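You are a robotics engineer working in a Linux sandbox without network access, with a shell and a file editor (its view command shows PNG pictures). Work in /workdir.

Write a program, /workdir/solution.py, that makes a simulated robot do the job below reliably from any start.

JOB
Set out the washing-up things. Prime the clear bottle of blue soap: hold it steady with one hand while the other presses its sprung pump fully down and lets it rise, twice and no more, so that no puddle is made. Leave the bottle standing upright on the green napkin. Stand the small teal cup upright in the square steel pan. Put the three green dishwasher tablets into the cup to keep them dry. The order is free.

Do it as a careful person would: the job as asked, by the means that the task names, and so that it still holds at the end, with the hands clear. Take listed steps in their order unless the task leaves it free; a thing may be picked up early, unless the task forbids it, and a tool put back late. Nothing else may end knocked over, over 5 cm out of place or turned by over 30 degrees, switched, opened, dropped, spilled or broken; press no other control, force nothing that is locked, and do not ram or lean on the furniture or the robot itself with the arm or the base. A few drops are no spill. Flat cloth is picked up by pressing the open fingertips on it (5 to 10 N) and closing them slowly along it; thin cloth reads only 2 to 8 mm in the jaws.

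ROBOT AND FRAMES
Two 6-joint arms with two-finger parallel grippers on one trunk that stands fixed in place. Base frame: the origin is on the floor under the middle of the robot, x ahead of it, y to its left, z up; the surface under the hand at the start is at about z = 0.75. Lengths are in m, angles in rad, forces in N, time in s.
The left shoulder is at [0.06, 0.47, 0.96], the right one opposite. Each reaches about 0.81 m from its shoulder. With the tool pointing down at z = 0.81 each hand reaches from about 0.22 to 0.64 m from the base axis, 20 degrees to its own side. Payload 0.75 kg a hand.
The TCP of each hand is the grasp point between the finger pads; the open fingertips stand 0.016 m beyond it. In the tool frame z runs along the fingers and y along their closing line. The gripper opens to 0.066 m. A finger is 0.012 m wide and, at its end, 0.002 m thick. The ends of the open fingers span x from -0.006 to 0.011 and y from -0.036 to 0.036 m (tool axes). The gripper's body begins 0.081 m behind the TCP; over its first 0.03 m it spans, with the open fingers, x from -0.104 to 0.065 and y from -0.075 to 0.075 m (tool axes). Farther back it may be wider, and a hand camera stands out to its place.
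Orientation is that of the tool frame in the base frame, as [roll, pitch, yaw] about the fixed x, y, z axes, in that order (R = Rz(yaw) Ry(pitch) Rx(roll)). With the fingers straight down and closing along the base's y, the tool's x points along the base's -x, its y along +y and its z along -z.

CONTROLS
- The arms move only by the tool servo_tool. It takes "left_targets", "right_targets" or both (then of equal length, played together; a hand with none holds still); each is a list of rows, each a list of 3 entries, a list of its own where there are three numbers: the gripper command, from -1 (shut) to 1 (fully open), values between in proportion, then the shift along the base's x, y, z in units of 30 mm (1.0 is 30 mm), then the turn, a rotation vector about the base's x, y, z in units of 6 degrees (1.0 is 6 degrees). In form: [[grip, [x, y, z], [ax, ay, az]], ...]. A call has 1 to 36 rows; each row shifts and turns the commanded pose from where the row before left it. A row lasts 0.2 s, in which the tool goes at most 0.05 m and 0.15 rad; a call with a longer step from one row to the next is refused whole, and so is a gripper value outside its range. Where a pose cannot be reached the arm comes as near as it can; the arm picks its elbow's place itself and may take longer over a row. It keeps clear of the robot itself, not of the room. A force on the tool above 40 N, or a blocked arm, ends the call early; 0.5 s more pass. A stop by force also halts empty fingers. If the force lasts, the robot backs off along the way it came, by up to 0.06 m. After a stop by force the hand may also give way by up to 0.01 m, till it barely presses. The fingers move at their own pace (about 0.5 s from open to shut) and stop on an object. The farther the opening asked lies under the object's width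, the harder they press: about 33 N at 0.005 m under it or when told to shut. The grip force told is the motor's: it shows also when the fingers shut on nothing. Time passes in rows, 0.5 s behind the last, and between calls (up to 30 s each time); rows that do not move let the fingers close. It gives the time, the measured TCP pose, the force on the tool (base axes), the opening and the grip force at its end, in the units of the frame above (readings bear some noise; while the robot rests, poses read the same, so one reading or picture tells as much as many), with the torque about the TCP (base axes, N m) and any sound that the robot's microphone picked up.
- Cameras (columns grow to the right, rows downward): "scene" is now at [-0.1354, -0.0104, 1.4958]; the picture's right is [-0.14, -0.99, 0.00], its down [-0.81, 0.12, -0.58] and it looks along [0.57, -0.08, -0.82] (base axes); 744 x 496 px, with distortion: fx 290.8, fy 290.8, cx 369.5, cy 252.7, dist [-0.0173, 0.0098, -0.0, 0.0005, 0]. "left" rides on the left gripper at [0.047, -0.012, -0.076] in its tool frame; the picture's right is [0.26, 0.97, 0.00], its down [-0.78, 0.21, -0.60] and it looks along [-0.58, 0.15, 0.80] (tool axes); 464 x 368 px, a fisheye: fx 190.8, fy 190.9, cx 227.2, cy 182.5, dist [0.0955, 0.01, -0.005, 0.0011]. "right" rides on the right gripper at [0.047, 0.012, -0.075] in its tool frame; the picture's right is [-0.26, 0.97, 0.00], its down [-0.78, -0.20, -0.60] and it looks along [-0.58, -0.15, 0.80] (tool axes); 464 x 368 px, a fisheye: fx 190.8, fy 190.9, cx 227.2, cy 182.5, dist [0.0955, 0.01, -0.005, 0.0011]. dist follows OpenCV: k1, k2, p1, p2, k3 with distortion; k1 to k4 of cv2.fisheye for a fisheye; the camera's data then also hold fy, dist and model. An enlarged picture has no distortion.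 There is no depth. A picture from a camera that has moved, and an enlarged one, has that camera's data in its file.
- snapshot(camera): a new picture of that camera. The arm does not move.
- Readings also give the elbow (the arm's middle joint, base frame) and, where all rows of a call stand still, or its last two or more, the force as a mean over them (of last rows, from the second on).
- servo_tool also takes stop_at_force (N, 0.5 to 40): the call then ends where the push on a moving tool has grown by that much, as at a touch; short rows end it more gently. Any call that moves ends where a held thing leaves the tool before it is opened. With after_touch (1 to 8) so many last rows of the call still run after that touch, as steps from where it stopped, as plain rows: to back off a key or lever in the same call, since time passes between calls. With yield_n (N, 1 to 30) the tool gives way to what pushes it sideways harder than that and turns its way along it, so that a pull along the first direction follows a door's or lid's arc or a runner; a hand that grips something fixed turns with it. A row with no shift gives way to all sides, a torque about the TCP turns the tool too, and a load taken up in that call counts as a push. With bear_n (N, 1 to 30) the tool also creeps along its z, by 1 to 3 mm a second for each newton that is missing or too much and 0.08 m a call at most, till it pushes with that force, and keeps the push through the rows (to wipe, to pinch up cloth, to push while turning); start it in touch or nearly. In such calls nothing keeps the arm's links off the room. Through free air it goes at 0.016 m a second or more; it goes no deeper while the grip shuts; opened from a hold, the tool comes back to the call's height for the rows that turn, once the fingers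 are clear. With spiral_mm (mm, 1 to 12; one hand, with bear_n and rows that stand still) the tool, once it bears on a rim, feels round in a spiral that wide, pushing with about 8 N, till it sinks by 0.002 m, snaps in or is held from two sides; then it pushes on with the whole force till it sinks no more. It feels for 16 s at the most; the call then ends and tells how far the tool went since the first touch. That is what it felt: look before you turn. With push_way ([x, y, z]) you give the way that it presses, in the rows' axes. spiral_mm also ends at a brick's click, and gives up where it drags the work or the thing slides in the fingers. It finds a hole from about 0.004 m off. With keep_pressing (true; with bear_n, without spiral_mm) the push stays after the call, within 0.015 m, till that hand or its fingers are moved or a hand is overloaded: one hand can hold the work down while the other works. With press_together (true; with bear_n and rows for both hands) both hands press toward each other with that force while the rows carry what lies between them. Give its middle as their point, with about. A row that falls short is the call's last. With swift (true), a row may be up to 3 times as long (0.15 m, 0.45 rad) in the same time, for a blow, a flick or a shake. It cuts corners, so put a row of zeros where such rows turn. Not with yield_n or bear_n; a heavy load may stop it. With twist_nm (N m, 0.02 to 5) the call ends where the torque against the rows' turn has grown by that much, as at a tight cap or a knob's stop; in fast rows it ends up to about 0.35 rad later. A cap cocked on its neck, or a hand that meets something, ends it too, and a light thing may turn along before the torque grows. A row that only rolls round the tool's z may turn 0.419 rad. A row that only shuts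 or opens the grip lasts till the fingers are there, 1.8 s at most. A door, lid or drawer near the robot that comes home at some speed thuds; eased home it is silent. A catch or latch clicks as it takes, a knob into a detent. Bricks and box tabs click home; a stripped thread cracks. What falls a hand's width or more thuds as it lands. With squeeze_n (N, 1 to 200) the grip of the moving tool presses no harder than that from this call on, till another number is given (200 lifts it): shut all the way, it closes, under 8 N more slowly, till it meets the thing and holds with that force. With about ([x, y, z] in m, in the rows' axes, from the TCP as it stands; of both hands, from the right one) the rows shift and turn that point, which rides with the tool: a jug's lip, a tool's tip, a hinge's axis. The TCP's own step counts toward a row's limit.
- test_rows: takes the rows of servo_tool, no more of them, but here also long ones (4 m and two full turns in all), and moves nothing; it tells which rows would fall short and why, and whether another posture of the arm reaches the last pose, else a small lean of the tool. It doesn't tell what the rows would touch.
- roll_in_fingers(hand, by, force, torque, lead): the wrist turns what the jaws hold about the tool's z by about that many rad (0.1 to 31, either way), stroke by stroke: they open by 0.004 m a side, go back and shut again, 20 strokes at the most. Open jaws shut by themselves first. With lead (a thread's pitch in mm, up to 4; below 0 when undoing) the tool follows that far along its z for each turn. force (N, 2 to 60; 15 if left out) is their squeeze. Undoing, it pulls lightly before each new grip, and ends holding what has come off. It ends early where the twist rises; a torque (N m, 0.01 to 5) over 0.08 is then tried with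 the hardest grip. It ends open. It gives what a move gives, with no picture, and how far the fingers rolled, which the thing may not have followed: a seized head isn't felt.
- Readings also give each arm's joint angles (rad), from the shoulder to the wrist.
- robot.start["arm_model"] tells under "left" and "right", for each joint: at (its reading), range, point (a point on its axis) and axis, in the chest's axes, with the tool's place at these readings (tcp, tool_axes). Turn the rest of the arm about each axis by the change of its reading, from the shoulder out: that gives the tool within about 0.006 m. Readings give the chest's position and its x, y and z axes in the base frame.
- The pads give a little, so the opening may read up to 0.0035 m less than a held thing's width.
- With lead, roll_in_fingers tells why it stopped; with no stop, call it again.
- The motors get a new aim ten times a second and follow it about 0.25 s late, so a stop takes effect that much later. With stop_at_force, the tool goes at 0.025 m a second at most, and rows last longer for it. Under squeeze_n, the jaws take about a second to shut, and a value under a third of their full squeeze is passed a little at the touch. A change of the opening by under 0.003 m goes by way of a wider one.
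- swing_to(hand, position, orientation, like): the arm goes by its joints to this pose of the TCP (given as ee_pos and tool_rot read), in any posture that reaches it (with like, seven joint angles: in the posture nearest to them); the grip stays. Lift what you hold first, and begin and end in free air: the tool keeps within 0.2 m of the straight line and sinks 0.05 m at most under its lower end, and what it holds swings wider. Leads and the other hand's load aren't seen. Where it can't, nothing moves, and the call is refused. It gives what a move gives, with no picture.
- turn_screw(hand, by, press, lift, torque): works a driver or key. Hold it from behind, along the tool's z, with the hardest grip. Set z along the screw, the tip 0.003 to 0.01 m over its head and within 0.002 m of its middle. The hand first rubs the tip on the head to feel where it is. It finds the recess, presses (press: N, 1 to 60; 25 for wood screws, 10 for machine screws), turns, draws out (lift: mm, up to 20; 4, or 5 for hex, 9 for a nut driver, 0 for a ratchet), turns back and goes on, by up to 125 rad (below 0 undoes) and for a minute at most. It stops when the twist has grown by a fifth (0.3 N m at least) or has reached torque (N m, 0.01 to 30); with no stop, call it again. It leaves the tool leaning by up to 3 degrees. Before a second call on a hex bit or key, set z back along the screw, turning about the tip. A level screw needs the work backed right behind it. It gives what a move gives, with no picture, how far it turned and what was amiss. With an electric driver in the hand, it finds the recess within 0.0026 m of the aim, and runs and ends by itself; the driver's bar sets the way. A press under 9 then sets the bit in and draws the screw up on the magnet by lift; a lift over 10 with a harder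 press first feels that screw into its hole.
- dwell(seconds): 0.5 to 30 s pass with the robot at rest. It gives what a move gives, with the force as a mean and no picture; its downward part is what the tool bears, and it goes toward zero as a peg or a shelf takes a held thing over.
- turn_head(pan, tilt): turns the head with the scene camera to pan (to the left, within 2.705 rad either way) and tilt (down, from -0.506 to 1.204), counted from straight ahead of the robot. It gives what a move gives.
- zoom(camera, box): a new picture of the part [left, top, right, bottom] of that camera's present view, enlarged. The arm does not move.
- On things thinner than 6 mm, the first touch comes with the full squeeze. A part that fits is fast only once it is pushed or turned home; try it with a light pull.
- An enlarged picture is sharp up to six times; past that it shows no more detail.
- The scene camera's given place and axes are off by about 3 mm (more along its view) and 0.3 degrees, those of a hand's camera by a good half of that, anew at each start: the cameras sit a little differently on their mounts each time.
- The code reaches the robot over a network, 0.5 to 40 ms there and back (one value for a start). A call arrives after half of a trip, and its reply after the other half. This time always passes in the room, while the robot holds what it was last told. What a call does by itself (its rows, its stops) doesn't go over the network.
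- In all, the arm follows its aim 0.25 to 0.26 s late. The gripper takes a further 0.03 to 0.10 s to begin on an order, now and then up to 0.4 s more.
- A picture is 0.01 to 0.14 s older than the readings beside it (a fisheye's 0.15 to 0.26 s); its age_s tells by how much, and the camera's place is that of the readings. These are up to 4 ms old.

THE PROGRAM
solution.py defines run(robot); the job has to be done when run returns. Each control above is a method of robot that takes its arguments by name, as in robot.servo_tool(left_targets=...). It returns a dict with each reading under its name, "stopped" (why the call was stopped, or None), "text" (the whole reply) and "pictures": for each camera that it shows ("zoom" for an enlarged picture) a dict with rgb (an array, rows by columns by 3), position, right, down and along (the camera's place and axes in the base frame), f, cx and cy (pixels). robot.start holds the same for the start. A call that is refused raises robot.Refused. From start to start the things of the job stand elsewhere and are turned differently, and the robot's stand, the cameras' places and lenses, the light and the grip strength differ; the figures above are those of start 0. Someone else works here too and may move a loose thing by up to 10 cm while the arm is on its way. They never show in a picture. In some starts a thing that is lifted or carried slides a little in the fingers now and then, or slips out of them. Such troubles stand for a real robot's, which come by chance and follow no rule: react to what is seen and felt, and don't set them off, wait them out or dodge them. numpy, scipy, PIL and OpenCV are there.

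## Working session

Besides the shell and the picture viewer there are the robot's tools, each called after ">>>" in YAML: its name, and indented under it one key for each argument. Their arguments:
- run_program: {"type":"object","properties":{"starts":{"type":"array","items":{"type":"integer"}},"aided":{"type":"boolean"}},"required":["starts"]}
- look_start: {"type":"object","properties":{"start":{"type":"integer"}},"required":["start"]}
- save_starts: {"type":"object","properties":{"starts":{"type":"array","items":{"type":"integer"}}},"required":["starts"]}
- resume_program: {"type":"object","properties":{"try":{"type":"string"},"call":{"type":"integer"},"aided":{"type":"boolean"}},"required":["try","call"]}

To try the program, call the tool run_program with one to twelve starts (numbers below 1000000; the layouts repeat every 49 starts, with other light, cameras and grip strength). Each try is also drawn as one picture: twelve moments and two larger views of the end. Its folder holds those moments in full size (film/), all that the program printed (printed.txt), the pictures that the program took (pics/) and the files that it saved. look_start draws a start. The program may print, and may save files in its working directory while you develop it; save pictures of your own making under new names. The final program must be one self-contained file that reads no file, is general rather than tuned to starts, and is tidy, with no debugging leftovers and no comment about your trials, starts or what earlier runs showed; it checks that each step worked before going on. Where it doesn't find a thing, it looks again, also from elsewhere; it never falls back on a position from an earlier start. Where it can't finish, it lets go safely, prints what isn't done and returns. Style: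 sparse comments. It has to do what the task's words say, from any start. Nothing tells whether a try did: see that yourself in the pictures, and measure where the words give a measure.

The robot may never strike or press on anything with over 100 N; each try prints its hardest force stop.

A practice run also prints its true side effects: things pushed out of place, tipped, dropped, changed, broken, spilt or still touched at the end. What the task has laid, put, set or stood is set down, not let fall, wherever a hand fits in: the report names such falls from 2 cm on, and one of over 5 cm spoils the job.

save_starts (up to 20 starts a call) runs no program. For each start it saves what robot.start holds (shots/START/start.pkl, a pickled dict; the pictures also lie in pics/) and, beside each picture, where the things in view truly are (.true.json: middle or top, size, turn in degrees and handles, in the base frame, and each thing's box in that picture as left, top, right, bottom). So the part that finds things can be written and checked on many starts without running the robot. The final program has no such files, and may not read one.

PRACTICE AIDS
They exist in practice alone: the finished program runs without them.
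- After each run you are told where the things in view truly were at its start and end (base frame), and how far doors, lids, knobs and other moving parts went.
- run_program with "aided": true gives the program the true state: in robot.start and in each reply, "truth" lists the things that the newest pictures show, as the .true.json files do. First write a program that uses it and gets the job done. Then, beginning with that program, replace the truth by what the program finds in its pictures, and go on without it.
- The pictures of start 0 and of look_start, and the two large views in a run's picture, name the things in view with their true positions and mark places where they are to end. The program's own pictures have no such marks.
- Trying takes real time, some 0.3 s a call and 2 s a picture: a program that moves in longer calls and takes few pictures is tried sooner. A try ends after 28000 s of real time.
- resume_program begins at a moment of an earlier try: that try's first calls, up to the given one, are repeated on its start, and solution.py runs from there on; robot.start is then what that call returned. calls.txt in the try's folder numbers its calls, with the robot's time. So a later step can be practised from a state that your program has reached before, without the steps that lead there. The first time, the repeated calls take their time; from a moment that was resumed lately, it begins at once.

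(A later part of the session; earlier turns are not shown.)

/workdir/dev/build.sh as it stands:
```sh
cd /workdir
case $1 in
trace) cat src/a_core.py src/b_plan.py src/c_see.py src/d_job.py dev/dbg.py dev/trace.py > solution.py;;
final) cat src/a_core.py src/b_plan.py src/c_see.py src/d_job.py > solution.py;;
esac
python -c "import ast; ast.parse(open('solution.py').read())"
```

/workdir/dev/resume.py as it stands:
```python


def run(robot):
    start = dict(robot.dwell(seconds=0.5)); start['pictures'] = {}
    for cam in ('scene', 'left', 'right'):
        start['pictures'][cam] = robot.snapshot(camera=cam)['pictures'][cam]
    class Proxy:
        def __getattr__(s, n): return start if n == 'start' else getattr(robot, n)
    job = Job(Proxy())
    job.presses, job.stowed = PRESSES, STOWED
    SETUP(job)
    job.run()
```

```bash
cd /workdir; cat src/c_see.py; cat dev/trace.py; cat dev/dbg.py
```

```text
# ---------------------------------------------------------------- finding the things

CELL = 0.002
CELLS = np.moveaxis(np.mgrid[0.17:0.8:CELL, -0.54:0.5:CELL, 0:1][..., 0], 0, -1)
WORK_AREA = np.array([[x, y, TABLE] for x in (0.19, 0.8) for y in (-0.47, 0.45)])
STANDING = [0.01, 0.01, 0.001, 1e-4, 1e-4, 0.1]
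WOOD = np.array([1.25, 1, 0.88], np.float32)


def balance(view):
    """Take out the colour cast, going by the wood of the table."""
    uv = view.project(CELLS[::8, ::8].reshape(-1, 3) + TABLE * UP)
    x, y = uv[view.shows(uv)].astype(int).T
    colours = view.rgb[y, x]
    redness = colours[:, 0] / (colours.sum(1) + 30)
    wood = np.median(colours[redness > np.median(redness)], 0)
    view.rgb *= WOOD * wood[1] / wood


def hsv(view):
    return cv2.split(cv2.cvtColor(cv2.GaussianBlur(view.rgb, (0, 0), 0.7), cv2.COLOR_RGB2HSV))


def tinted(view, low, high, least):
    hue, saturation, _ = hsv(view)
    return (hue > low) & (hue < high) & (saturation > least)


def top_view(view, mask, z):
    """A mask of the picture as seen from straight above, true for what lies at the height z."""
    uv = view.project(CELLS.reshape(-1, 3) + z * UP).reshape(len(CELLS), -1, 2)
    return cv2.remap(np.float32(mask & ~view.hidden), np.float32(uv), None, cv2.INTER_LINEAR)


def best_patch(view, mask, z, half_length, half_width, rim=1):
    """Score and pose of the rectangle at the height z, or of its rim, that the mask fills best and no farther."""
    plan, best = top_view(view, mask, z), (0, None)
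    span = int(1.5 * half_length / CELL) + 8
    x, y = np.mgrid[-span:span + 1, -span:span + 1] * CELL
    for yaw in np.radians(range(0, 90 if half_length == half_width else 180, 4)):
        c, s = np.cos(yaw), np.sin(yaw)
        beyond = np.maximum(np.abs(c * x + s * y) - half_length, np.abs(c * y - s * x) - half_width)
        inside, border = (beyond < 0) & (beyond > -rim), (beyond > 0.003) & (beyond < 0.012)
        score = cv2.filter2D(plan, -1, inside / inside.sum() - border / border.sum(), borderType=cv2.BORDER_CONSTANT)
        if score.max() > best[0]:
            best = (score.max(), pose(CELLS.reshape(-1, 3)[score.argmax()] + z * UP, yaw))
    return best


def settle(view, shape, x, reach):
    """Fit a thing that stands upright at a known height; None if too little of its outline shows."""
    shifted = view.project(x[:3] + search(view, shape(x), reach)[0])
    x, quality = fit(view, shape, pose(view.on_plane(shifted, x[2])[0], x[5]), STANDING, (6, 4, 3, 2))
    return pose(x[:3], x[5]) if quality > 0.4 else None


def nozzle_yaw(view, bottle):
    white, yaws, scores = view.feature("white"), np.radians(range(360)), []
    for yaw in yaws:
        axis = bottle[:3] + np.outer(np.linspace(0.028, 0.056, 12), level(yaw)) + 0.038 * UP
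        aside = np.cross(level(yaw), axis[0] - view.position)
        aside *= 0.0075 / norm(aside)
        middle, *sides = (sample(white, view.project(axis + k * aside)) for k in (0, 1, -1))
        scores.append(np.sort(middle)[2] + sum(np.clip(middle - side, -0.1, 0.1).mean() for side in sides))
    return yaws[gaussian_filter1d(scores, 2, mode="wrap").argmax()]


def find_bottle(view):
    score, x = best_patch(view, tinted(view, 215, 265, 0.25), TABLE + 0.035, 0.04, 0.04)
    bottle = settle(view, bottle_shape, pose(at_height(x, TABLE + COLLAR_Z)), 0.035) if score > 0.2 else None
    return None if bottle is None else pose(bottle[:3], nozzle_yaw(view, bottle))


def find_cup(view):
    score, x = best_patch(view, tinted(view, 155, 200, 0.4), TABLE + CUP_HEIGHT / 2, 0.035, 0.035)
    return settle(view, cup_shape, pose(at_height(x, TABLE + CUP_HEIGHT)), 0.025) if score > 0.3 else None


def find_pan(view):
    white = view.feature("white")
    shiny = white > cv2.GaussianBlur(white, (0, 0), 8) + 0.05
    score, x = best_patch(view, shiny, TABLE + PAN_HEIGHT, PAN_HALF, PAN_HALF, rim=0.007)
    return settle(view, pan_shape, x, 0.01) if score > 0.3 else None


def find_napkin(view):
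    score, x = best_patch(view, tinted(view, 85, 160, 0.15), TABLE, NAPKIN_HALF, NAPKIN_HALF)
    return settle(view, napkin_shape, x, 0.01) if score > 0.5 else None


def hide_thing(view, parts):
    for part in parts:
        view.hide(part.points)


def hide_tablet(view, tablet):
    view.hidden |= view.covered(box_shape(tablet_size(tablet), None, tablet)[0].points, 1)


def upset_tablet(view, layers, near):
    """Try a tablet's green and white layers in all the ways it can lie; its pose, unless green side up fits best."""
    uv, span, best = view.project(near)[0], int(view.pixels(0.028, near)), (-np.inf,)
    seen = np.dstack([cv2.getRectSubPix(np.float32(np.where(view.hidden, 0.5, layer)), (3 * span + 1,) * 2, uv)
                      for layer in layers])
    for size, sign, yaw in product(TABLET_SIZES, (1, -1), np.radians(range(0, 180, 10))):
        R, across, usual = about(2, yaw), np.eye(3)[size.argmin()], size is TABLET and sign == 1
        middle, drawn = at_height(near, TABLE + size[2] / 2), np.zeros((2 * span + 1, 2 * span + 1, 2), np.float32)
        offset = view.project(middle)[0] - span
        corners = np.array(list(product((-0.5, 0.5), repeat=3))) * size * (1 - across / 2)
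        for side in sorted((sign, -sign), key=lambda side: side * (view.position - middle) @ R @ across):
            layer = view.project(middle + (corners + side * size * across / 4) @ R.T) - offset
            cv2.fillConvexPoly(drawn, cv2.convexHull(np.int32(16 * layer)), (1, 0) if side == sign else (0, 1), shift=4)
        _, overlap, _, (x, y) = cv2.minMaxLoc(cv2.matchTemplate(seen, drawn, cv2.TM_CCORR))
        gain = (2 * overlap - drawn.sum()) * (1 + 0.15 * usual)
        if gain > best[0]:
            shares = (seen[y:y + len(drawn), x:x + len(drawn)] * drawn).sum((0, 1)) / (drawn.sum((0, 1)) + 1)
            top = at_height(view.on_plane(uv + (x, y) - span / 2, middle[2])[0], TABLE + size[2])
            best = (gain, None if usual or shares.min() < 0.6 else pose(top, yaw))
    return best[1]


def find_tablets(view, layout, expected):
    """Tablets are green on top, lighter than the napkin, and white below; one that fell may lie on any side."""
    _, saturation, value = hsv(view)
    green = tinted(view, 85, 160, 0.08)
    napkin = np.zeros_like(green) if layout.napkin is None else view.covered(napkin_shape(layout.napkin)[0].points)
    cloth = np.median(value[napkin & green]) if (napkin & green).sum() > 500 else 100
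    green &= ~napkin | (value > 1.13 * cloth)
    paleness = np.uint8(np.clip(view.rgb.min(2), 0, 255))
    white = ~green & (saturation < 0.2) & (paleness > 1.15 * cv2.medianBlur(paleness, 61) + 6)
    tablets = []
    for mask, most, clearly_green in ((green & (value > 0.8 * cloth), 3, True), (green | white, expected, False)):
        for _ in range(5):
            score, tablet = best_patch(view, mask, TABLE + TABLET[2], *TABLET[:2] / 2)
            if score < 0.5 or len(tablets) >= most:
                break
            upset = upset_tablet(view, (green, white), tablet[:3])
            if upset is not None or clearly_green:
                tablets.append(tablet if upset is None else upset)
                hide_tablet(view, tablets[-1])
            mask &= ~view.covered(tablet_shape(tablet)[0].points, 1)
    return tablets


def find_clutter(view, napkin):
    """Middle and radius of whatever else lies on the napkin; a thin streak is only a fold."""
    within = np.abs((CELLS + TABLE * UP - napkin[:3]) @ frame(napkin)).max(2) < NAPKIN_HALF - 0.008
    other = within & (top_view(view, ~tinted(view, 85, 160, 0.15), TABLE) > 0.8)
    count, labels = cv2.connectedComponents(cv2.dilate(np.uint8(other), np.ones((7, 7))))
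    spots = [np.float32(CELLS[other & (labels == label), :2]) for label in range(1, count)]
    circles = [(*cv2.minEnclosingCircle(spot), len(spot)) for spot in spots if len(spot) > 20]
    return [(at_height(middle, TABLE), radius + 0.01) for middle, radius, cells in circles
            if cells > 0.5 * (radius / CELL) ** 2]


def read_layout(view, loose_tablets):
    layout = Layout()
    balance(view)
    layout.bottle, layout.cup = find_bottle(view), find_cup(view)
    if layout.bottle is not None:
        hide_thing(view, bottle_shape(layout.bottle) + placed([Part(drum(BOTTLE_RADIUS, -COLLAR_Z, 0))], layout.bottle))
    if layout.cup is not None:
        hide_thing(view, cup_shape(layout.cup))
    layout.pan, layout.napkin = find_pan(view), find_napkin(view)
    layout.tablets = find_tablets(view, layout, loose_tablets)
    for tablet in layout.tablets:
        hide_thing(view, box_shape(tablet_size(tablet), None, tablet))
    if layout.napkin is not None:
        layout.clutter = find_clutter(view, layout.napkin)
    return layout


def complete(layout, other):
    """Add what only a hand's camera has seen, shifted as the nearest thing that both layouts share."""
    shared = [(getattr(layout, name), getattr(other, name)) for name in THINGS]
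    shared = [(known, seen) for known, seen in shared if known is not None and seen is not None]

    def shifted(x):
        known, seen = min(shared, key=lambda pair: norm(pair[1][:2] - x[:2]), default=(x, x))
        return x + pose(at_height(known - seen, 0))

    for name in THINGS:
        if getattr(layout, name) is None and getattr(other, name) is not None:
            setattr(layout, name, shifted(getattr(other, name)))
    for tablet in map(shifted, other.tablets):
        if all(norm(tablet[:2] - known[:2]) > 0.04 for known in layout.tablets):
            layout.tablets.append(tablet)


# ---- dev only: trace to a file
import builtins as _b
_LOG = open('trace.txt', 'w')
def log(*a):
    _b.print(*a, file=_LOG, flush=True)
def print(*a):
    _b.print(*a); log(*a)
def _nm(shape): return getattr(shape, '__name__', None) and shape.__name__[:3] or 'box' + shape.args[1][:1]
_locate0 = locate
_fit = fit
_FITS = []
def fit(*a, **k):
    r = _fit(*a, **k); _FITS.append(r); return r
def _locate(view, shape, x0, sigma, reach):
    _FITS.clear(); _locate0(view, shape, x0, sigma, reach)
    return max(_FITS, key=lambda r: r[1])
_RIG = []
def locate(view, shape, x0, sigma, reach):
    x, q = _locate(view, shape, x0, sigma, reach)
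    log(f'  d{_N[0] + 1:03d} see', _nm(shape), 'jump', mm(x[:3] - x0[:3]), 'lean/yaw', np.round((x[3:6] - np.r_[0, 0, x0[5]]) / DEG, 1), 'RETRY%d' % len(_FITS) * (len(_FITS) > 1), 'q %.2f' % q)
    shot(view, shape(x), _nm(shape))
    return x if q > 0.5 else None
_LAST = {}
def _tr(full=False):
    out = []
    for t in _RIG[0].now.get('truth', []):
        s = None
        if t['name'] in ('hand soap bottle', 'brush cup', 'dishwasher tablet', 'cake pan', 'bunch of keys'):
            s = t['name'].split()[-1][:3] + ' %.0f %.0f %.0f t%s' % (t['centre'][0] * 1e3, t['centre'][1] * 1e3, t['foot_top_z'][0] * 1e3, t.get('tilt'))
        if t['name'] == 'hand soap pump': s = 'pump %.1f' % abs(t['now'] * 1e3)
        if t['name'] == 'green napkin': s = 'nap %.0f %.0f %.2f' % (t['centre'][0] * 1e3, t['centre'][1] * 1e3, t['lies_open'])
        if s: out.append(s)
    new = [s for s in out if full or s not in _LAST.get('all', [])]
    _LAST['all'] = (out + _LAST.get('all', []))[:60]
    return '; '.join(new)
def _wrap(cls, name, after):
    f = getattr(cls, name)
    def g(self, *a, **k):
        t0 = _RIG[0].now['time'] if _RIG else 0
        r = f(self, *a, **k)
        after(self, r, a, k, t0)
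        return r
    setattr(cls, name, g)
_wrap(Rig, '__init__', lambda s, r, a, k, t0: _RIG.append(s))
def _call(s, r, a, k, t0):
    _LAST['n'] = _LAST.get('n', 0) + 1
    if r.get('stopped'): print('STOP call', _LAST['n'], r['stopped'][:70])
    for arm in (s.left, s.right):
        if 'left_force' in r and norm(arm.read('force')) > 33: log('   HIGHF', a[0], 'c%d' % _LAST['n'], arm.side, arm.read('force'), 'stretch %.3f' % stretch(arm.side, arm.p, arm.R))
    snd = [l for l in r.get('text', '').splitlines() if 'thud' in l or 'heard' in l or 'sound' in l.lower()]
    if snd: log('   SOUND call', _LAST['n'], snd)
_wrap(Rig, 'call', _call)
for _n in ('press', 'rise', 'jaws'):
    _wrap(Arm, _n, lambda s, r, a, k, t0, _n=_n: log(f' {s.side[0]} {_n}{np.round(a, 3).tolist()} c{_LAST["n"]} p', mm(s.p), 'w', mm(s.width), 'g', s.read('gripper_force'), 'F', s.read('force'), '|', _tr()))
_wrap(Arm, 'go', lambda s, r, a, k, t0: log(f' {s.side[0]} go c{_LAST["n"]} off', mm(s.p - a[0]), 'w', mm(s.width), '|', _tr()))
_wrap(Job, 'hover', lambda s, r, a, k, t0: log('  HOVER off', mm(s.arms[a[0].side].p - a[0].stage(a[1], a[2] * UP)[0]), 'stretch %.3f' % stretch(a[0].side, s.arms[a[0].side].p, s.arms[a[0].side].R), 'dt %.1f' % (s.rig.now['time'] - t0)))
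_wrap(Job, 'pump', lambda s, r, a, k, t0: log('  pump depth', mm(r[6]), 'tips', mm((a[0].p + a[0].R @ TIP - r[:3]) @ frame(r) @ about(2, bearing(a[0].R[:, 2]) - r[5])), 'Fh', a[0].read('force'), _tr()))
def _final(s, r, a, k, t0):
    grip, kind = a[0], a[2]; arm = s.arms[grip.side]
    x, q = _locate(arm.look(r[:3], kind.radius + 0.012), kind.shapes[0], r[:6], kind.sigma, 0.012)
    log('  FINAL', kind.name[4:7], 'err', mm((arm.p - grip.pose(x)[0]) @ about(2, bearing(arm.R[:, 1]) - np.pi / 2)), 'q %.2f' % q, 'pitch %.0f' % np.degrees(np.arcsin(-arm.R[2, 2])), 'stretch %.3f' % stretch(arm.side, arm.p, arm.R))
_wrap(Job, 'home_in', _final)
def _inhand(s, r, a, k, t0):
    grip, place, lift, kind = a; arm = s.arms[grip.side]
    if kind is BOTTLE: return
    F = arm.R @ grip.R.T
    yaw = bearing(F[:, 0]); lean = turn_of(F @ about(2, -yaw))
    x0 = np.r_[arm.p + arm.R @ TIP - F @ grip.offset, lean[:2], yaw]
    view = arm.look(x0[:3], kind.radius + 0.012)
    x, q = _locate(view, kind.shapes[0], x0, kind.sigma, 0.012)
    shot(view, kind.shapes[0](x), 'inhand')
    log(f'  d{_N[0]:03d} INHAND', kind.name[4:7], mm(x[:3] - x0[:3]), 'lean', np.round((x[3:5] - x0[3:5]) / DEG, 1), 'q %.2f' % q, _tr())
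_wrap(Job, 'hover', _inhand)
_read_layout = read_layout
def read_layout(view, n):
    _N[0] += 1
    _pk.dump((_RIG[0].now['pictures']['zoom'], _RIG[0].now.get('truth', [])), open(f's{_N[0]:03d}.pkl', 'wb'))
    L = _read_layout(view, n)
    f = lambda x: None if x is None else '%.0f %.0f %.0f' % (x[0] * 1e3, x[1] * 1e3, x[5] / DEG)
    log(f'SURVEY s{_N[0]:03d}', {n[:3]: f(getattr(L, n)) for n in THINGS}, [f(t) + ' h%.0f' % (1e3 * (t[2] - TABLE)) for t in L.tablets], [(mm(m[:2]).tolist(), round(r * 1e3)) for m, r in L.clutter],
        'gap %.1f' % (1e3 * (-L.on_napkin(L.bottle) - BOTTLE_RADIUS)) if L.bottle is not None and L.napkin is not None else '')
    log('   truth', _tr(True))
    return L
for _n in ('prime', 'carry', 'fetch', 'deliver', 'lay_down'):
    def _before(name):
        f = getattr(Job, name)
        def g(self, *a, **k):
            more = f'{a[1].name} {a[0].grip.side} lift {a[0].lift} to {mm(a[0].places[2][:2])} turn {(a[0].places[2][5] - a[0].places[0][5]) / DEG:.0f}' if name == 'carry' else ''
            log(name.upper(), 't=%.0f' % self.rig.now['time'], 'call', _LAST['n'], more); return f(self, *a, **k)
        setattr(Job, name, g)
    _before(_n)

_settle = settle
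def settle(view, shape, x, reach):
    r = _settle(view, shape, x, reach)
    if reach == 0.05: log('  PLACE', _nm(shape), None if r is None else mm(r[:2] - x[:2]))
    return r
_wrap(Job, 'slide', lambda s, r, a, k, t0: log('  SLIDE', mm(r), 'c%d' % _LAST['n'], 'z', mm(s.arms[a[0].side].p[2]), 'w', mm(s.arms[a[0].side].width), '|', _tr()))


# ---- dev only
import pickle as _pk
np.set_printoptions(precision=1, suppress=True, linewidth=200)
_N = [0]
def shot(view, parts, name):
    im = np.ascontiguousarray(view.rgb[:, :, ::-1]).astype(np.uint8)
    for part in parts:
        hull = cv2.convexHull(view.project(part.points).astype(np.float32))[:, 0]
        cv2.polylines(im, [np.round(hull * 16).astype(np.int32)], True, (0, 0, 255) if part.feature else (0, 255, 255), 1, cv2.LINE_AA, 4)
    _N[0] += 1
    cv2.imwrite(f'd{_N[0]:03d}_{name}.jpg', im)
def truth(rig, name):
    return [t for t in rig.now.get('truth', []) if t['name'] == name]
def mm(v): return np.round(np.asarray(v) * 1000, 1)
```

```bash
cd /workdir; sh dev/build.sh trace; cat dev/resume.py >> solution.py; cat >> solution.py <<'E'

PRESSES, STOWED = 0, 0
def SETUP(job): pass
E
ls runs | tail -8; sed -n 1,6p runs/051_start2069/calls.txt | cut -c1-200
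```

```text
051_start2091
051_start2096
051_start2100
051_start2106
052_start2069
053_start2069
054_start2069
055_start2069
1 1.3 s swing_to
2 3.0 s swing_to
3 3.0 s zoom
4 3.2 s zoom
5 3.4 s zoom
6 11.6 s servo_tool
```

>>> resume_program:
  try: "051_start2069"
  call: 2
  aided: true

```text
start 2069: the program ran to its end; ended at 295 s after 290 calls; force stops 0; side effects: none; picture: runs/056_start2069/film.png
truly, at the start (base frame, m): hand soap bottle middle [0.585, 0.024, 0.828], turned 84.0 degrees; hand soap pump middle [0.589, 0.024, 0.928], slid to -0.0 (shut 0.0, open 0.013); green napkin middle [0.52, -0.21, 0.75], its own corners [[0.647, -0.041, 0.75], [0.35, -0.083, 0.75], [0.392, -0.379, 0.75], [0.689, -0.338, 0.75]], 100% lying open; brush cup middle [0.4, 0.3, 0.788], turned 180.0 degrees; cakepan top [0.55, 0.19, 0.754], turned -180.0 degrees; dishwasher tablet middle [0.311, 0.179, 0.758], turned -110.0 degrees; dishwasher tablet middle [0.326, 0.015, 0.758], turned 101.0 degrees; dishwasher tablet middle [0.418, 0.061, 0.758], turned -72.0 degrees; cake pan middle [0.55, 0.19, 0.772], turned -180.0 degrees
truly, at the end (base frame, m): hand soap bottle middle [0.515, -0.208, 0.829], turned 10.0 degrees; hand soap pump middle [0.516, -0.212, 0.929], slid to -0.0 (shut 0.0, open 0.013); green napkin middle [0.52, -0.21, 0.75], its own corners [[0.647, -0.041, 0.75], [0.35, -0.083, 0.75], [0.392, -0.379, 0.75], [0.689, -0.338, 0.75]], 100% lying open; brush cup middle [0.534, 0.195, 0.792], turned 173.0 degrees; dishwasher tablet middle [0.532, 0.195, 0.766], turned -24.0 degrees; dishwasher tablet middle [0.531, 0.197, 0.782], turned 164.0 degrees; dishwasher tablet middle [0.531, 0.196, 0.798], turned -23.0 degrees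; bunch of keys middle [0.4, -0.23, 0.754], turned -150.0 degrees
truly, parts that move: hand soap pump slides from 0 (shut) to 13 (open) mm: -0 at the start, -0 to 13 on the way, -0 at the end
Done.
```

```bash
cd /workdir; grep -E "SURVEY|CARRY|PRIME|FETCH|SLIDE|Looking|STOP|HIGHF|SOUND|Done|Not done|pump depth" runs/056_start2069/trace.txt | cut -c1-220
```

```text
SURVEY s001 {'bot': '586 27 353', 'cup': '404 304 -0', 'pan': '552 193 -0', 'nap': '522 -207 8'} ['312 182 72 h16', '328 18 100 h16', '420 64 108 h16'] [([401.0, -235.0], 41)] gap 33.9
CARRY t=4 call 3 the bottle left lift 0.025 to [420.8 -28.3] turn -75
  SLIDE -2.8 c19 z 948.1 w 37.1 | 
  SLIDE 20.8 c22 z 956.9 w 38.4 | pump 3.5
  SLIDE 18.7 c23 z 956.9 w 38.4 | bot 498 -13 750 t4; pump 3.4
  SLIDE 18.1 c25 z 956.0 w 38.4 | bot 498 -12 750 t4; pump 4.3
  SLIDE 18.5 c27 z 956.2 w 38.4 | bot 498 -13 750 t3; pump 4.0
  SLIDE 18.5 c29 z 956.3 w 38.4 | pump 4.1
  SLIDE 18.7 c31 z 956.4 w 38.4 | pump 3.9
  SLIDE nan c33 z 955.2 w 38.4 | pump 5.0
SURVEY s016 {'bot': '502 -13 315', 'cup': '403 304 -0', 'pan': '552 193 -0', 'nap': '522 -207 8'} ['312 182 72 h16', '328 18 100 h16', '420 64 108 h16'] [([401.0, -235.0], 41)] gap 5.5
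CARRY t=51 call 40 the bottle left lift 0.025 to [420.8 -28.3] turn -37
  SLIDE -2.5 c57 z 955.4 w 38.1 | 
  SLIDE -2.7 c59 z 959.1 w 38.1 | 
  SLIDE -2.4 c61 z 959.4 w 38.1 | 
  SLIDE -2.6 c62 z 959.4 w 38.1 | bot 413 -31 774 t2
SURVEY s025 {'bot': '421 -25 279', 'cup': '403 304 -0', 'pan': '552 193 -0', 'nap': '522 -207 8'} ['312 182 72 h16', '420 64 108 h16', '328 18 100 h16'] [([401.0, -235.0], 41)] gap 5.7
PRIME t=89 call 71 
  pump depth -1.7 tips [-3.1 -4.7 19.3] Fh [-6.7 -4.8 15. ] 
  pump depth 12.3 tips [ 0.  -4.  19.2] Fh [-1.6 -2.7 12.6] 
  pump depth -1.8 tips [-1.9 -4.8 19.4] Fh [-2.7 -1.8 14.1] 
  pump depth 12.0 tips [ 1.2 -3.7 19.3] Fh [-2.7 -2.5 13. ] 
  pump depth -1.8 tips [-1.3 -4.1 19.6] Fh [-0.9 -1.4 13.8] 
SURVEY s033 {'bot': '422 -25 277', 'cup': '403 304 -0', 'pan': '552 193 -0', 'nap': '522 -207 8'} ['312 182 72 h16', '420 64 108 h16', '328 18 100 h16'] [([401.0, -235.0], 41)] gap 5.4
CARRY t=140 call 121 the bottle right lift 0.025 to [ 521.6 -207. ] turn 3
  SLIDE -4.2 c137 z 952.5 w 37.4 | 
  SLIDE -3.8 c139 z 958.1 w 37.4 | 
  SLIDE -3.7 c142 z 954.8 w 37.4 | 
  SLIDE -3.6 c143 z 954.8 w 37.4 | 
SURVEY s042 {'bot': '516 -205 281', 'cup': '403 304 -0', 'pan': '552 193 -0', 'nap': '522 -207 8'} ['312 182 72 h16', '328 18 100 h16', '420 64 108 h16'] [([401.0, -235.0], 41)] gap -183.5
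FETCH t=175 call 153 
SURVEY s052 {'bot': '516 -205 282', 'cup': '404 304 -0', 'pan': '552 193 -0', 'nap': '522 -207 8'} ['328 18 100 h16', '420 64 108 h16'] [([402.0, -235.0], 41)] gap -183.5
FETCH t=204 call 187 
SURVEY s063 {'bot': '516 -205 281', 'cup': '404 304 -0', 'pan': '552 193 -0', 'nap': '522 -207 8'} ['420 64 108 h16'] [([401.0, -235.0], 41)] gap -183.6
FETCH t=233 call 222 
SURVEY s074 {'bot': '516 -205 281', 'cup': '401 302 -0', 'pan': '552 193 -0', 'nap': '522 -207 8'} [] [([401.0, -235.0], 41)] gap -183.5
CARRY t=262 call 256 the cup left lift 0.063 to [539.2 200.2] turn 0
SURVEY s081 {'bot': '516 -205 281', 'cup': '537 199 0', 'pan': '552 193 -0', 'nap': '522 -207 8'} [] [([402.0, -235.0], 41)] gap -183.5
Done.
```

View /workdir/runs/056_start2069/film.png

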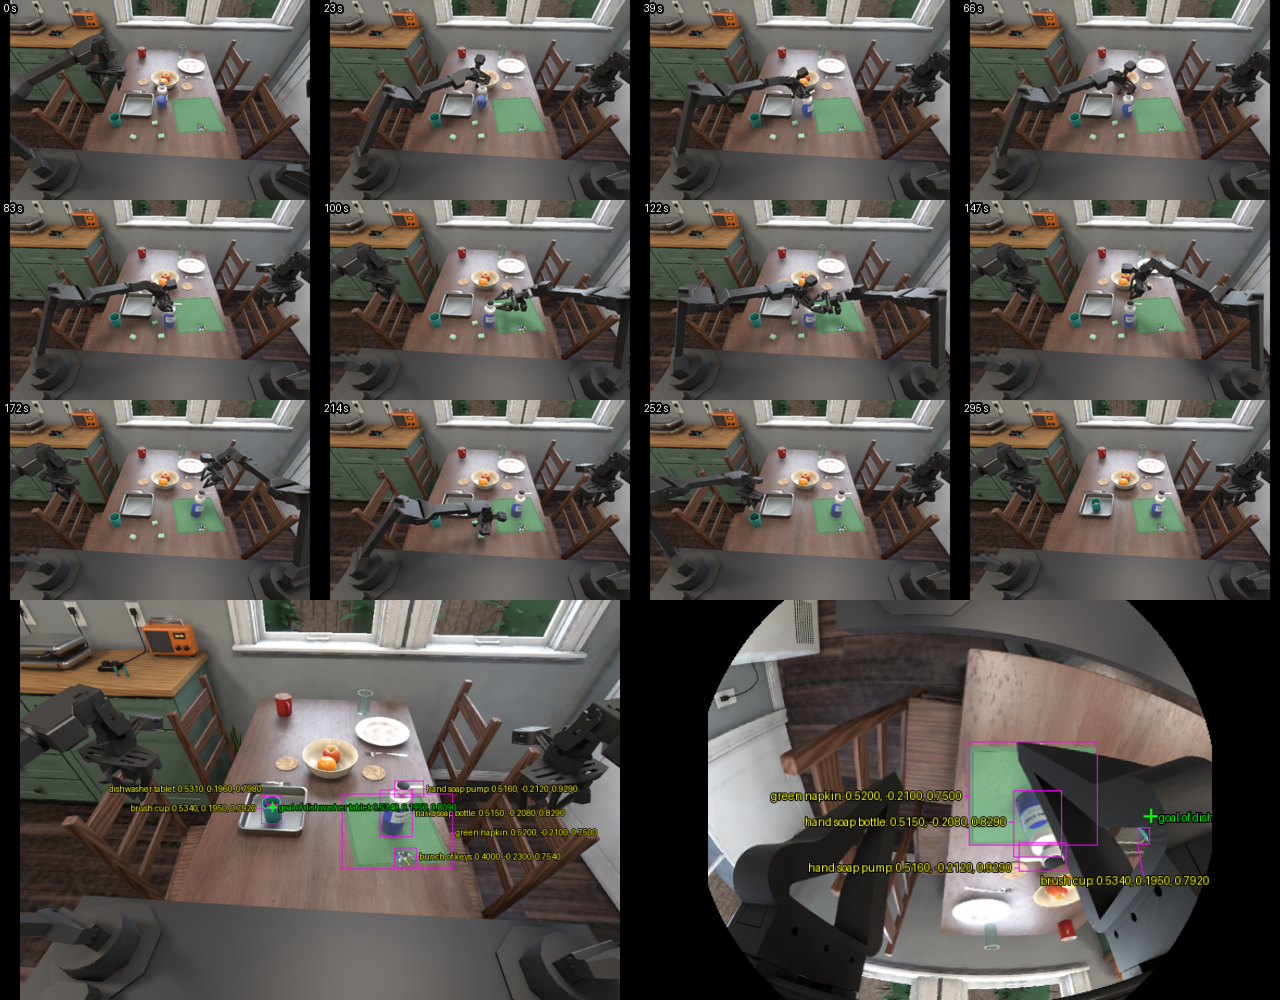

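```bash
cd /workdir; sh dev/build.sh trace; awk 'length>120' src/*.py; python -m pyflakes <(cat src/a_core.py src/b_plan.py src/c_see.py src/d_job.py) 2>&1 | head; ls runs | sed 's/.*start//' | sort -n | uniq | awk '{printf "%d ", $1%49}' | tr ' ' '\n' | sort -n | uniq -c | awk '{printf "%s:%s ", $2, $1}'
```

```text
python3.13: No module named pyflakes
0:1 1:1 2:1 3:2 4:3 5:3 6:5 7:1 8:1 9:1 10:1 11:3 12:1 13:1 14:2 15:4 16:4 18:1 19:1 20:1 22:1 26:2 27:4 30:3 32:1 33:4 37:5 38:1 41:1 42:1 48:1 
```

>>> run_program:
  starts: [3055,3059,3061,3062,3063,3066,3067,3069,3072,3073]

```text
start 3055: the program ran to its end; ended at 300 s after 295 calls; force stops 0; side effects: none; picture: runs/057_start3055/film.png
truly, at the start (base frame, m): hand soap bottle middle [0.478, -0.038, 0.828], turned -94.0 degrees; hand soap pump middle [0.474, -0.038, 0.928], slid to -0.0 (shut 0.0, open 0.013); green napkin middle [0.57, -0.26, 0.75], its own corners [[0.697, -0.091, 0.75], [0.4, -0.133, 0.75], [0.442, -0.429, 0.75], [0.739, -0.388, 0.75]], 100% lying open; brush cup middle [0.45, 0.25, 0.788], turned 180.0 degrees; cakepan top [0.6, 0.14, 0.754], turned -180.0 degrees; dishwasher tablet middle [0.325, 0.123, 0.758], turned -61.0 degrees; dishwasher tablet middle [0.34, 0.048, 0.758], turned -27.0 degrees; dishwasher tablet middle [0.389, -0.011, 0.758], turned -78.0 degrees; bunch of keys middle [0.45, -0.28, 0.754], turned -150.0 degrees; cake pan middle [0.6, 0.14, 0.772], turned -180.0 degrees
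truly, at the end (base frame, m): hand soap bottle middle [0.571, -0.261, 0.829], turned -30.0 degrees; hand soap pump middle [0.569, -0.264, 0.929], slid to -0.0 (shut 0.0, open 0.013); green napkin middle [0.57, -0.26, 0.75], its own corners [[0.697, -0.091, 0.75], [0.401, -0.133, 0.75], [0.442, -0.429, 0.75], [0.739, -0.388, 0.75]], 100% lying open; brush cup middle [0.567, 0.154, 0.792], turned -131.0 degrees; cakepan top [0.6, 0.14, 0.754], turned 180.0 degrees; dishwasher tablet middle [0.568, 0.155, 0.766], turned 34.0 degrees; dishwasher tablet middle [0.565, 0.156, 0.782], turned -121.0 degrees; dishwasher tablet middle [0.566, 0.156, 0.798], turned 54.0 degrees; bunch of keys middle [0.45, -0.28, 0.754], turned -150.0 degrees
truly, parts that move: hand soap pump slides from 0 (shut) to 13 (open) mm: -0 at the start, -0 to 13 on the way, -0 at the end
Looking again: the tablet is not where it was.
Done.

start 3059: the program ran to its end; ended at 738 s after 546 calls; force stops 0; side effects: none; picture: runs/057_start3059/film.png
truly, at the start (base frame, m): hand soap bottle middle [0.483, -0.035, 0.828], turned -89.0 degrees; hand soap pump middle [0.479, -0.035, 0.928], slid to -0.0 (shut 0.0, open 0.013); green napkin middle [0.52, -0.26, 0.75], its own corners [[0.647, -0.091, 0.75], [0.35, -0.133, 0.75], [0.392, -0.429, 0.75], [0.689, -0.388, 0.75]], 100% lying open; brush cup middle [0.4, 0.25, 0.788], turned 180.0 degrees; cakepan top [0.55, 0.14, 0.754], turned -180.0 degrees; dishwasher tablet middle [0.363, 0.14, 0.758], turned 86.0 degrees; dishwasher tablet middle [0.333, 0.066, 0.758], turned 32.0 degrees; dishwasher tablet middle [0.389, 0.025, 0.758], turned 169.0 degrees; bunch of keys middle [0.4, -0.28, 0.754], turned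 -150.0 degrees
truly, at the end (base frame, m): hand soap bottle middle [0.513, -0.241, 0.829], turned 16.0 degrees; hand soap pump middle [0.514, -0.244, 0.929], slid to -0.0 (shut 0.0, open 0.013); green napkin middle [0.526, -0.272, 0.752], its own corners [[0.641, -0.113, 0.75], [0.384, -0.156, 0.75], [0.39, -0.425, 0.75], [0.688, -0.386, 0.75]], 89% lying open; brush cup middle [0.51, 0.169, 0.792], turned -179.0 degrees; cakepan top [0.55, 0.14, 0.754], turned -180.0 degrees; dishwasher tablet middle [0.511, 0.17, 0.766], turned 143.0 degrees; dishwasher tablet middle [0.506, 0.169, 0.782], turned 140.0 degrees; dishwasher tablet middle [0.506, 0.167, 0.798], turned -41.0 degrees; bunch of keys middle [0.416, -0.28, 0.753], turned -154.0 degrees
truly, parts that move: hand soap pump slides from 0 (shut) to 13 (open) mm: -0 at the start, -0 to 13 on the way, -0 at the end
Looking again: the tablet is not where it was.
Looking again: the tablet is not where it was.
Looking again: the tablet is not where it was.
Looking again: the tablet is not where it was.
Looking again: the tablet is not where it was.
Looking again: the tablet is not where it was.
Looking again: the tablet is not where it was.
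Looking again: the tablet is not where it was.
Looking again: the tablet is not where it was.
Looking again: the tablet is not where it was.
Looking again: the tablet is not where it was.
Not done: the bottle does not stand on the napkin; 0 of 3 tablets are in the cup; the napkin was not found.

start 3061: the program ran to its end; ended at 289 s after 281 calls; force stops 0; side effects: none; picture: runs/057_start3061/film.png
truly, at the start (base frame, m): hand soap bottle middle [0.393, -0.034, 0.828], turned 93.0 degrees; hand soap pump middle [0.397, -0.034, 0.928], slid to -0.0 (shut 0.0, open 0.013); green napkin middle [0.52, -0.26, 0.75], its own corners [[0.647, -0.091, 0.75], [0.35, -0.133, 0.75], [0.392, -0.43, 0.75], [0.689, -0.388, 0.75]], 100% lying open; brush cup middle [0.4, 0.25, 0.788], turned 180.0 degrees; cakepan top [0.55, 0.14, 0.754], turned 180.0 degrees; dishwasher tablet middle [0.37, 0.14, 0.758], turned -102.0 degrees; dishwasher tablet middle [0.292, 0.032, 0.758], turned -121.0 degrees; dishwasher tablet middle [0.409, 0.065, 0.758], turned -57.0 degrees; bunch of keys middle [0.4, -0.28, 0.754], turned -150.0 degrees; cake pan middle [0.55, 0.14, 0.772], turned 180.0 degrees
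truly, at the end (base frame, m): hand soap bottle middle [0.506, -0.259, 0.829], turned 9.0 degrees; hand soap pump middle [0.507, -0.263, 0.929], slid to -0.0 (shut 0.0, open 0.013); green napkin middle [0.52, -0.26, 0.75], its own corners [[0.645, -0.091, 0.75], [0.358, -0.135, 0.75], [0.392, -0.428, 0.75], [0.689, -0.386, 0.75]], 100% lying open; brush cup middle [0.523, 0.159, 0.792], turned 175.0 degrees; cakepan top [0.55, 0.14, 0.754], turned 180.0 degrees; dishwasher tablet middle [0.524, 0.159, 0.766], turned -43.0 degrees; dishwasher tablet middle [0.524, 0.163, 0.782], turned -33.0 degrees; dishwasher tablet middle [0.525, 0.158, 0.798], turned 144.0 degrees; bunch of keys middle [0.401, -0.28, 0.754], turned -151.0 degrees
truly, parts that move: hand soap pump slides from 0 (shut) to 13 (open) mm: -0 at the start, -0 to 13 on the way, -0 at the end
Done.

start 3062: the program ran to its end; ended at 250 s after 249 calls; force stops 0; side effects: none; picture: runs/057_start3062/film.png
truly, at the start (base frame, m): hand soap bottle middle [0.478, 0.032, 0.828], turned 87.0 degrees; hand soap pump middle [0.482, 0.032, 0.928], slid to -0.0 (shut 0.0, open 0.013); green napkin middle [0.57, -0.21, 0.75], its own corners [[0.697, -0.041, 0.75], [0.4, -0.083, 0.75], [0.442, -0.38, 0.75], [0.739, -0.338, 0.75]], 100% lying open; brush cup middle [0.45, 0.3, 0.788], turned 180.0 degrees; cakepan top [0.6, 0.19, 0.754], turned 180.0 degrees; dishwasher tablet middle [0.335, 0.196, 0.758], turned 83.0 degrees; dishwasher tablet middle [0.297, 0.024, 0.758], turned 116.0 degrees; dishwasher tablet middle [0.35, 0.095, 0.758], turned -42.0 degrees; bunch of keys middle [0.45, -0.23, 0.754], turned -150.0 degrees; cake pan middle [0.6, 0.19, 0.772],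 turned 180.0 degrees
truly, at the end (base frame, m): hand soap bottle middle [0.57, -0.215, 0.829], turned -9.0 degrees; hand soap pump middle [0.57, -0.219, 0.929], slid to -0.0 (shut 0.0, open 0.013); green napkin middle [0.57, -0.21, 0.75], its own corners [[0.697, -0.04, 0.75], [0.402, -0.083, 0.75], [0.444, -0.378, 0.75], [0.739, -0.337, 0.75]], 100% lying open; brush cup middle [0.558, 0.21, 0.792], turned 179.0 degrees; cakepan top [0.6, 0.19, 0.754], turned 180.0 degrees; dishwasher tablet middle [0.557, 0.208, 0.798], turned 167.0 degrees; dishwasher tablet middle [0.559, 0.211, 0.782], turned 156.0 degrees; dishwasher tablet middle [0.557, 0.209, 0.766], turned -31.0 degrees; bunch of keys middle [0.451, -0.23, 0.754], turned -150.0 degrees
truly, parts that move: hand soap pump slides from 0 (shut) to 13 (open) mm: -0 at the start, -0 to 13 on the way, -0 at the end
Done.

start 3063: the program ran to its end; ended at 302 s after 287 calls; force stops 0; side effects: none; picture: runs/057_start3063/film.png
truly, at the start (base frame, m): hand soap bottle middle [0.431, 0.033, 0.828], turned -92.0 degrees; hand soap pump middle [0.427, 0.033, 0.928], slid to -0.0 (shut 0.0, open 0.013); green napkin middle [0.52, -0.21, 0.75], its own corners [[0.647, -0.041, 0.75], [0.35, -0.083, 0.75], [0.392, -0.38, 0.75], [0.689, -0.338, 0.75]], 100% lying open; brush cup middle [0.4, 0.3, 0.788], turned 180.0 degrees; cakepan top [0.55, 0.19, 0.754], turned 180.0 degrees; dishwasher tablet middle [0.33, 0.093, 0.758], turned -27.0 degrees; dishwasher tablet middle [0.26, 0.143, 0.758], turned -127.0 degrees; dishwasher tablet middle [0.345, 0.166, 0.758], turned 82.0 degrees; bunch of keys middle [0.4, -0.23, 0.754], turned -150.0 degrees; cake pan middle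 [0.55, 0.19, 0.772], turned 180.0 degrees
truly, at the end (base frame, m): hand soap bottle middle [0.51, -0.202, 0.829], turned 9.0 degrees; hand soap pump middle [0.511, -0.206, 0.929], slid to -0.0 (shut 0.0, open 0.013); green napkin middle [0.521, -0.2, 0.75], its own corners [[0.646, -0.042, 0.75], [0.351, -0.084, 0.75], [0.414, -0.352, 0.75], [0.675, -0.336, 0.75]], 94% lying open; brush cup middle [0.546, 0.19, 0.792], turned 177.0 degrees; cakepan top [0.55, 0.19, 0.754], turned 180.0 degrees; dishwasher tablet middle [0.545, 0.191, 0.766], turned -23.0 degrees; dishwasher tablet middle [0.549, 0.191, 0.798], turned -27.0 degrees; dishwasher tablet middle [0.547, 0.19, 0.782], turned 158.0 degrees; bunch of keys middle [0.409, -0.224, 0.754], turned -152.0 degrees
truly, parts that move: hand soap pump slides from 0 (shut) to 13 (open) mm: -0 at the start, -0 to 13 on the way, -0 at the end
Done.

start 3066: the program ran to its end; ended at 559 s after 432 calls; force stops 0; side effects: none; picture: runs/057_start3066/film.png
truly, at the start (base frame, m): hand soap bottle middle [0.484, 0.02, 0.828], turned 165.0 degrees; hand soap pump middle [0.485, 0.024, 0.928], slid to -0.0 (shut 0.0, open 0.013); green napkin middle [0.57, -0.21, 0.75], its own corners [[0.697, -0.041, 0.75], [0.4, -0.083, 0.75], [0.442, -0.379, 0.75], [0.739, -0.338, 0.75]], 100% lying open; brush cup middle [0.45, 0.3, 0.788], turned 180.0 degrees; cakepan top [0.6, 0.19, 0.754], turned -180.0 degrees; dishwasher tablet middle [0.394, 0.18, 0.758], turned -166.0 degrees; dishwasher tablet middle [0.299, 0.062, 0.758], turned 90.0 degrees; dishwasher tablet middle [0.401, 0.049, 0.758], turned 56.0 degrees; bunch of keys middle [0.45, -0.23, 0.754], turned -150.0 degrees
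truly, at the end (base frame, m): hand soap bottle middle [0.565, -0.198, 0.829], turned 92.0 degrees; hand soap pump middle [0.569, -0.198, 0.929], slid to -0.0 (shut 0.0, open 0.013); green napkin middle [0.578, -0.227, 0.751], its own corners [[0.686, -0.073, 0.75], [0.461, -0.092, 0.75], [0.44, -0.376, 0.75], [0.737, -0.338, 0.75]], 84% lying open; brush cup middle [0.557, 0.215, 0.792], turned 179.0 degrees; cakepan top [0.6, 0.19, 0.754], turned 180.0 degrees; dishwasher tablet middle [0.559, 0.215, 0.782], turned 157.0 degrees; dishwasher tablet middle [0.558, 0.216, 0.766], turned 157.0 degrees; dishwasher tablet middle [0.557, 0.215, 0.798], turned -25.0 degrees; bunch of keys middle [0.461, -0.231, 0.754], turned -154.0 degrees
truly, parts that move: hand soap pump slides from 0 (shut) to 13 (open) mm: -0 at the start, -0 to 13 on the way, -0 at the end
Looking again: the tablet is not where it was.
Looking again: the tablet is not where it was.
Looking again: the tablet is not where it was.
Looking again: the tablet is not where it was.
Looking again: the tablet is not where it was.
Looking again: the tablet is not where it was.
Looking again: the tablet is not where it was.
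Looking again: the tablet is not where it was.
Looking again: the tablet is not where it was.
Looking again: the tablet is not where it was.
Looking again: the tablet is not where it was.
Not done: 0 of 3 tablets are in the cup.

start 3067: the program ran to its end; ended at 262 s after 258 calls; force stops 0; side effects: none; picture: runs/057_start3067/film.png
truly, at the start (base frame, m): hand soap bottle middle [0.428, -0.035, 0.828], turned -47.0 degrees; hand soap pump middle [0.425, -0.038, 0.928], slid to -0.0 (shut 0.0, open 0.013); green napkin middle [0.52, -0.26, 0.75], its own corners [[0.647, -0.091, 0.75], [0.35, -0.133, 0.75], [0.392, -0.429, 0.75], [0.689, -0.388, 0.75]], 100% lying open; brush cup middle [0.4, 0.25, 0.788], turned 180.0 degrees; cakepan top [0.55, 0.14, 0.754], turned -180.0 degrees; dishwasher tablet middle [0.281, 0.107, 0.758], turned -91.0 degrees; dishwasher tablet middle [0.298, -0.024, 0.758], turned -160.0 degrees; dishwasher tablet middle [0.402, 0.055, 0.758], turned 61.0 degrees; bunch of keys middle [0.4, -0.28, 0.754], turned -150.0 degrees; cake pan middle [0.55, 0.14, 0.772], turned -180.0 degrees
truly, at the end (base frame, m): hand soap bottle middle [0.522, -0.265, 0.829], turned 9.0 degrees; hand soap pump middle [0.523, -0.269, 0.929], slid to -0.0 (shut 0.0, open 0.013); green napkin middle [0.52, -0.26, 0.75], its own corners [[0.647, -0.091, 0.75], [0.353, -0.133, 0.75], [0.392, -0.429, 0.75], [0.689, -0.388, 0.75]], 100% lying open; brush cup middle [0.506, 0.164, 0.792], turned 175.0 degrees; cakepan top [0.55, 0.14, 0.754], turned -180.0 degrees; dishwasher tablet middle [0.507, 0.167, 0.766], turned -38.0 degrees; dishwasher tablet middle [0.506, 0.167, 0.782], turned -41.0 degrees; dishwasher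 tablet middle [0.503, 0.163, 0.798], turned 133.0 degrees; bunch of keys middle [0.4, -0.28, 0.754], turned -150.0 degrees
truly, parts that move: hand soap pump slides from 0 (shut) to 13 (open) mm: -0 at the start, -0 to 13 on the way, -0 at the end
Done.

start 3069: the program ran to its end; ended at 268 s after 267 calls; force stops 0; side effects: none; picture: runs/057_start3069/film.png
truly, at the start (base frame, m): hand soap bottle middle [0.469, -0.045, 0.828], turned -98.0 degrees; hand soap pump middle [0.465, -0.045, 0.928], slid to -0.0 (shut 0.0, open 0.013); green napkin middle [0.57, -0.26, 0.75], its own corners [[0.697, -0.091, 0.75], [0.4, -0.133, 0.75], [0.442, -0.43, 0.75], [0.739, -0.388, 0.75]], 100% lying open; brush cup middle [0.45, 0.25, 0.788], turned 180.0 degrees; cakepan top [0.6, 0.14, 0.754], turned 180.0 degrees; dishwasher tablet middle [0.409, 0.135, 0.758], turned -169.0 degrees; dishwasher tablet middle [0.321, 0.049, 0.758], turned 51.0 degrees; dishwasher tablet middle [0.339, 0.102, 0.758], turned -18.0 degrees; bunch of keys middle [0.45, -0.28, 0.754], turned -150.0 degrees
truly, at the end (base frame, m): hand soap bottle middle [0.58, -0.244, 0.829], turned -34.0 degrees; hand soap pump middle [0.578, -0.247, 0.929], slid to -0.0 (shut 0.0, open 0.013); green napkin middle [0.57, -0.26, 0.75], its own corners [[0.697, -0.091, 0.75], [0.401, -0.134, 0.75], [0.442, -0.429, 0.75], [0.739, -0.388, 0.75]], 100% lying open; brush cup middle [0.57, 0.153, 0.792], turned -136.0 degrees; cakepan top [0.6, 0.14, 0.754], turned 180.0 degrees; dishwasher tablet middle [0.568, 0.157, 0.798], turned 21.0 degrees; dishwasher tablet middle [0.571, 0.152, 0.766], turned -154.0 degrees; dishwasher tablet middle [0.57, 0.151, 0.782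], turned 44.0 degrees; bunch of keys middle [0.45, -0.28, 0.754], turned -150.0 degrees
truly, parts that move: hand soap pump slides from 0 (shut) to 13 (open) mm: -0 at the start, -0 to 13 on the way, -0 at the end
Looking again: the tablet is not where it was.
Done.

start 3072: the program ran to its end; ended at 297 s after 285 calls; force stops 0; side effects: none; picture: runs/057_start3072/film.png
truly, at the start (base frame, m): hand soap bottle middle [0.449, -0.016, 0.828], turned 92.0 degrees; hand soap pump middle [0.453, -0.016, 0.928], slid to -0.0 (shut 0.0, open 0.013); green napkin middle [0.57, -0.26, 0.75], its own corners [[0.697, -0.091, 0.75], [0.4, -0.133, 0.75], [0.442, -0.429, 0.75], [0.739, -0.388, 0.75]], 100% lying open; brush cup middle [0.45, 0.25, 0.788], turned 180.0 degrees; cakepan top [0.6, 0.14, 0.754], turned -180.0 degrees; dishwasher tablet middle [0.395, 0.062, 0.758], turned 132.0 degrees; dishwasher tablet middle [0.326, 0.102, 0.758], turned 129.0 degrees; dishwasher tablet middle [0.363, -0.006, 0.758], turned -116.0 degrees; bunch of keys middle [0.45, -0.28, 0.754], turned -150.0 degrees
truly, at the end (base frame, m): hand soap bottle middle [0.576, -0.252, 0.829], turned 86.0 degrees; hand soap pump middle [0.58, -0.253, 0.929], slid to -0.0 (shut 0.0, open 0.013); green napkin middle [0.565, -0.26, 0.75], its own corners [[0.688, -0.096, 0.75], [0.4, -0.133, 0.75], [0.443, -0.43, 0.75], [0.738, -0.379, 0.75]], 100% lying open; brush cup middle [0.556, 0.161, 0.792], turned -180.0 degrees; cakepan top [0.6, 0.14, 0.754], turned 180.0 degrees; dishwasher tablet middle [0.553, 0.162, 0.782], turned 172.0 degrees; dishwasher tablet middle [0.555, 0.16, 0.766], turned 164.0 degrees; dishwasher tablet middle [0.554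, 0.162, 0.798], turned 163.0 degrees; bunch of keys middle [0.451, -0.28, 0.754], turned -150.0 degrees
truly, parts that move: hand soap pump slides from 0 (shut) to 13 (open) mm: -0 at the start, -0 to 13 on the way, -0 at the end
STOP call 26 stopped in row 7 (right hand): the held thing left the tool; the comma
Looking again: the right arm was stopped: stopped in row 7 (right hand): the held thing left the tool; the commanded pose is now the measured one.
Done.

start 3073: the program ran to its end; ended at 264 s after 261 calls; force stops 0; side effects: none; picture: runs/057_start3073/film.png
truly, at the start (base frame, m): hand soap bottle middle [0.367, -0.011, 0.828], turned 163.0 degrees; hand soap pump middle [0.368, -0.007, 0.928], slid to -0.0 (shut 0.0, open 0.013); green napkin middle [0.57, -0.26, 0.75], its own corners [[0.697, -0.091, 0.75], [0.4, -0.133, 0.75], [0.442, -0.43, 0.75], [0.739, -0.388, 0.75]], 100% lying open; brush cup middle [0.45, 0.25, 0.788], turned 180.0 degrees; cakepan top [0.6, 0.14, 0.754], turned 180.0 degrees; dishwasher tablet middle [0.425, 0.135, 0.758], turned 60.0 degrees; dishwasher tablet middle [0.275, 0.058, 0.758], turned 5.0 degrees; dishwasher tablet middle [0.448, 0.063, 0.758], turned 102.0 degrees; bunch of keys middle [0.45, -0.28, 0.754], turned -150.0 degrees
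truly, at the end (base frame, m): hand soap bottle middle [0.563, -0.263, 0.829], turned 109.0 degrees; hand soap pump middle [0.567, -0.262, 0.929], slid to -0.0 (shut 0.0, open 0.013); green napkin middle [0.57, -0.26, 0.75], its own corners [[0.697, -0.091, 0.75], [0.401, -0.133, 0.75], [0.442, -0.429, 0.75], [0.739, -0.388, 0.75]], 100% lying open; brush cup middle [0.557, 0.163, 0.792], turned -180.0 degrees; cakepan top [0.6, 0.14, 0.754], turned 180.0 degrees; dishwasher tablet middle [0.555, 0.164, 0.782], turned 168.0 degrees; dishwasher tablet middle [0.558, 0.165, 0.766], turned -14.0 degrees; dishwasher tablet middle [0.56, 0.164, 0.798], turned -169.0 degrees; bunch of keys middle [0.45, -0.28, 0.754], turned -150.0 degrees
truly, parts that move: hand soap pump slides from 0 (shut) to 13 (open) mm: -0 at the start, -0 to 13 on the way, -0 at the end
Done.
```

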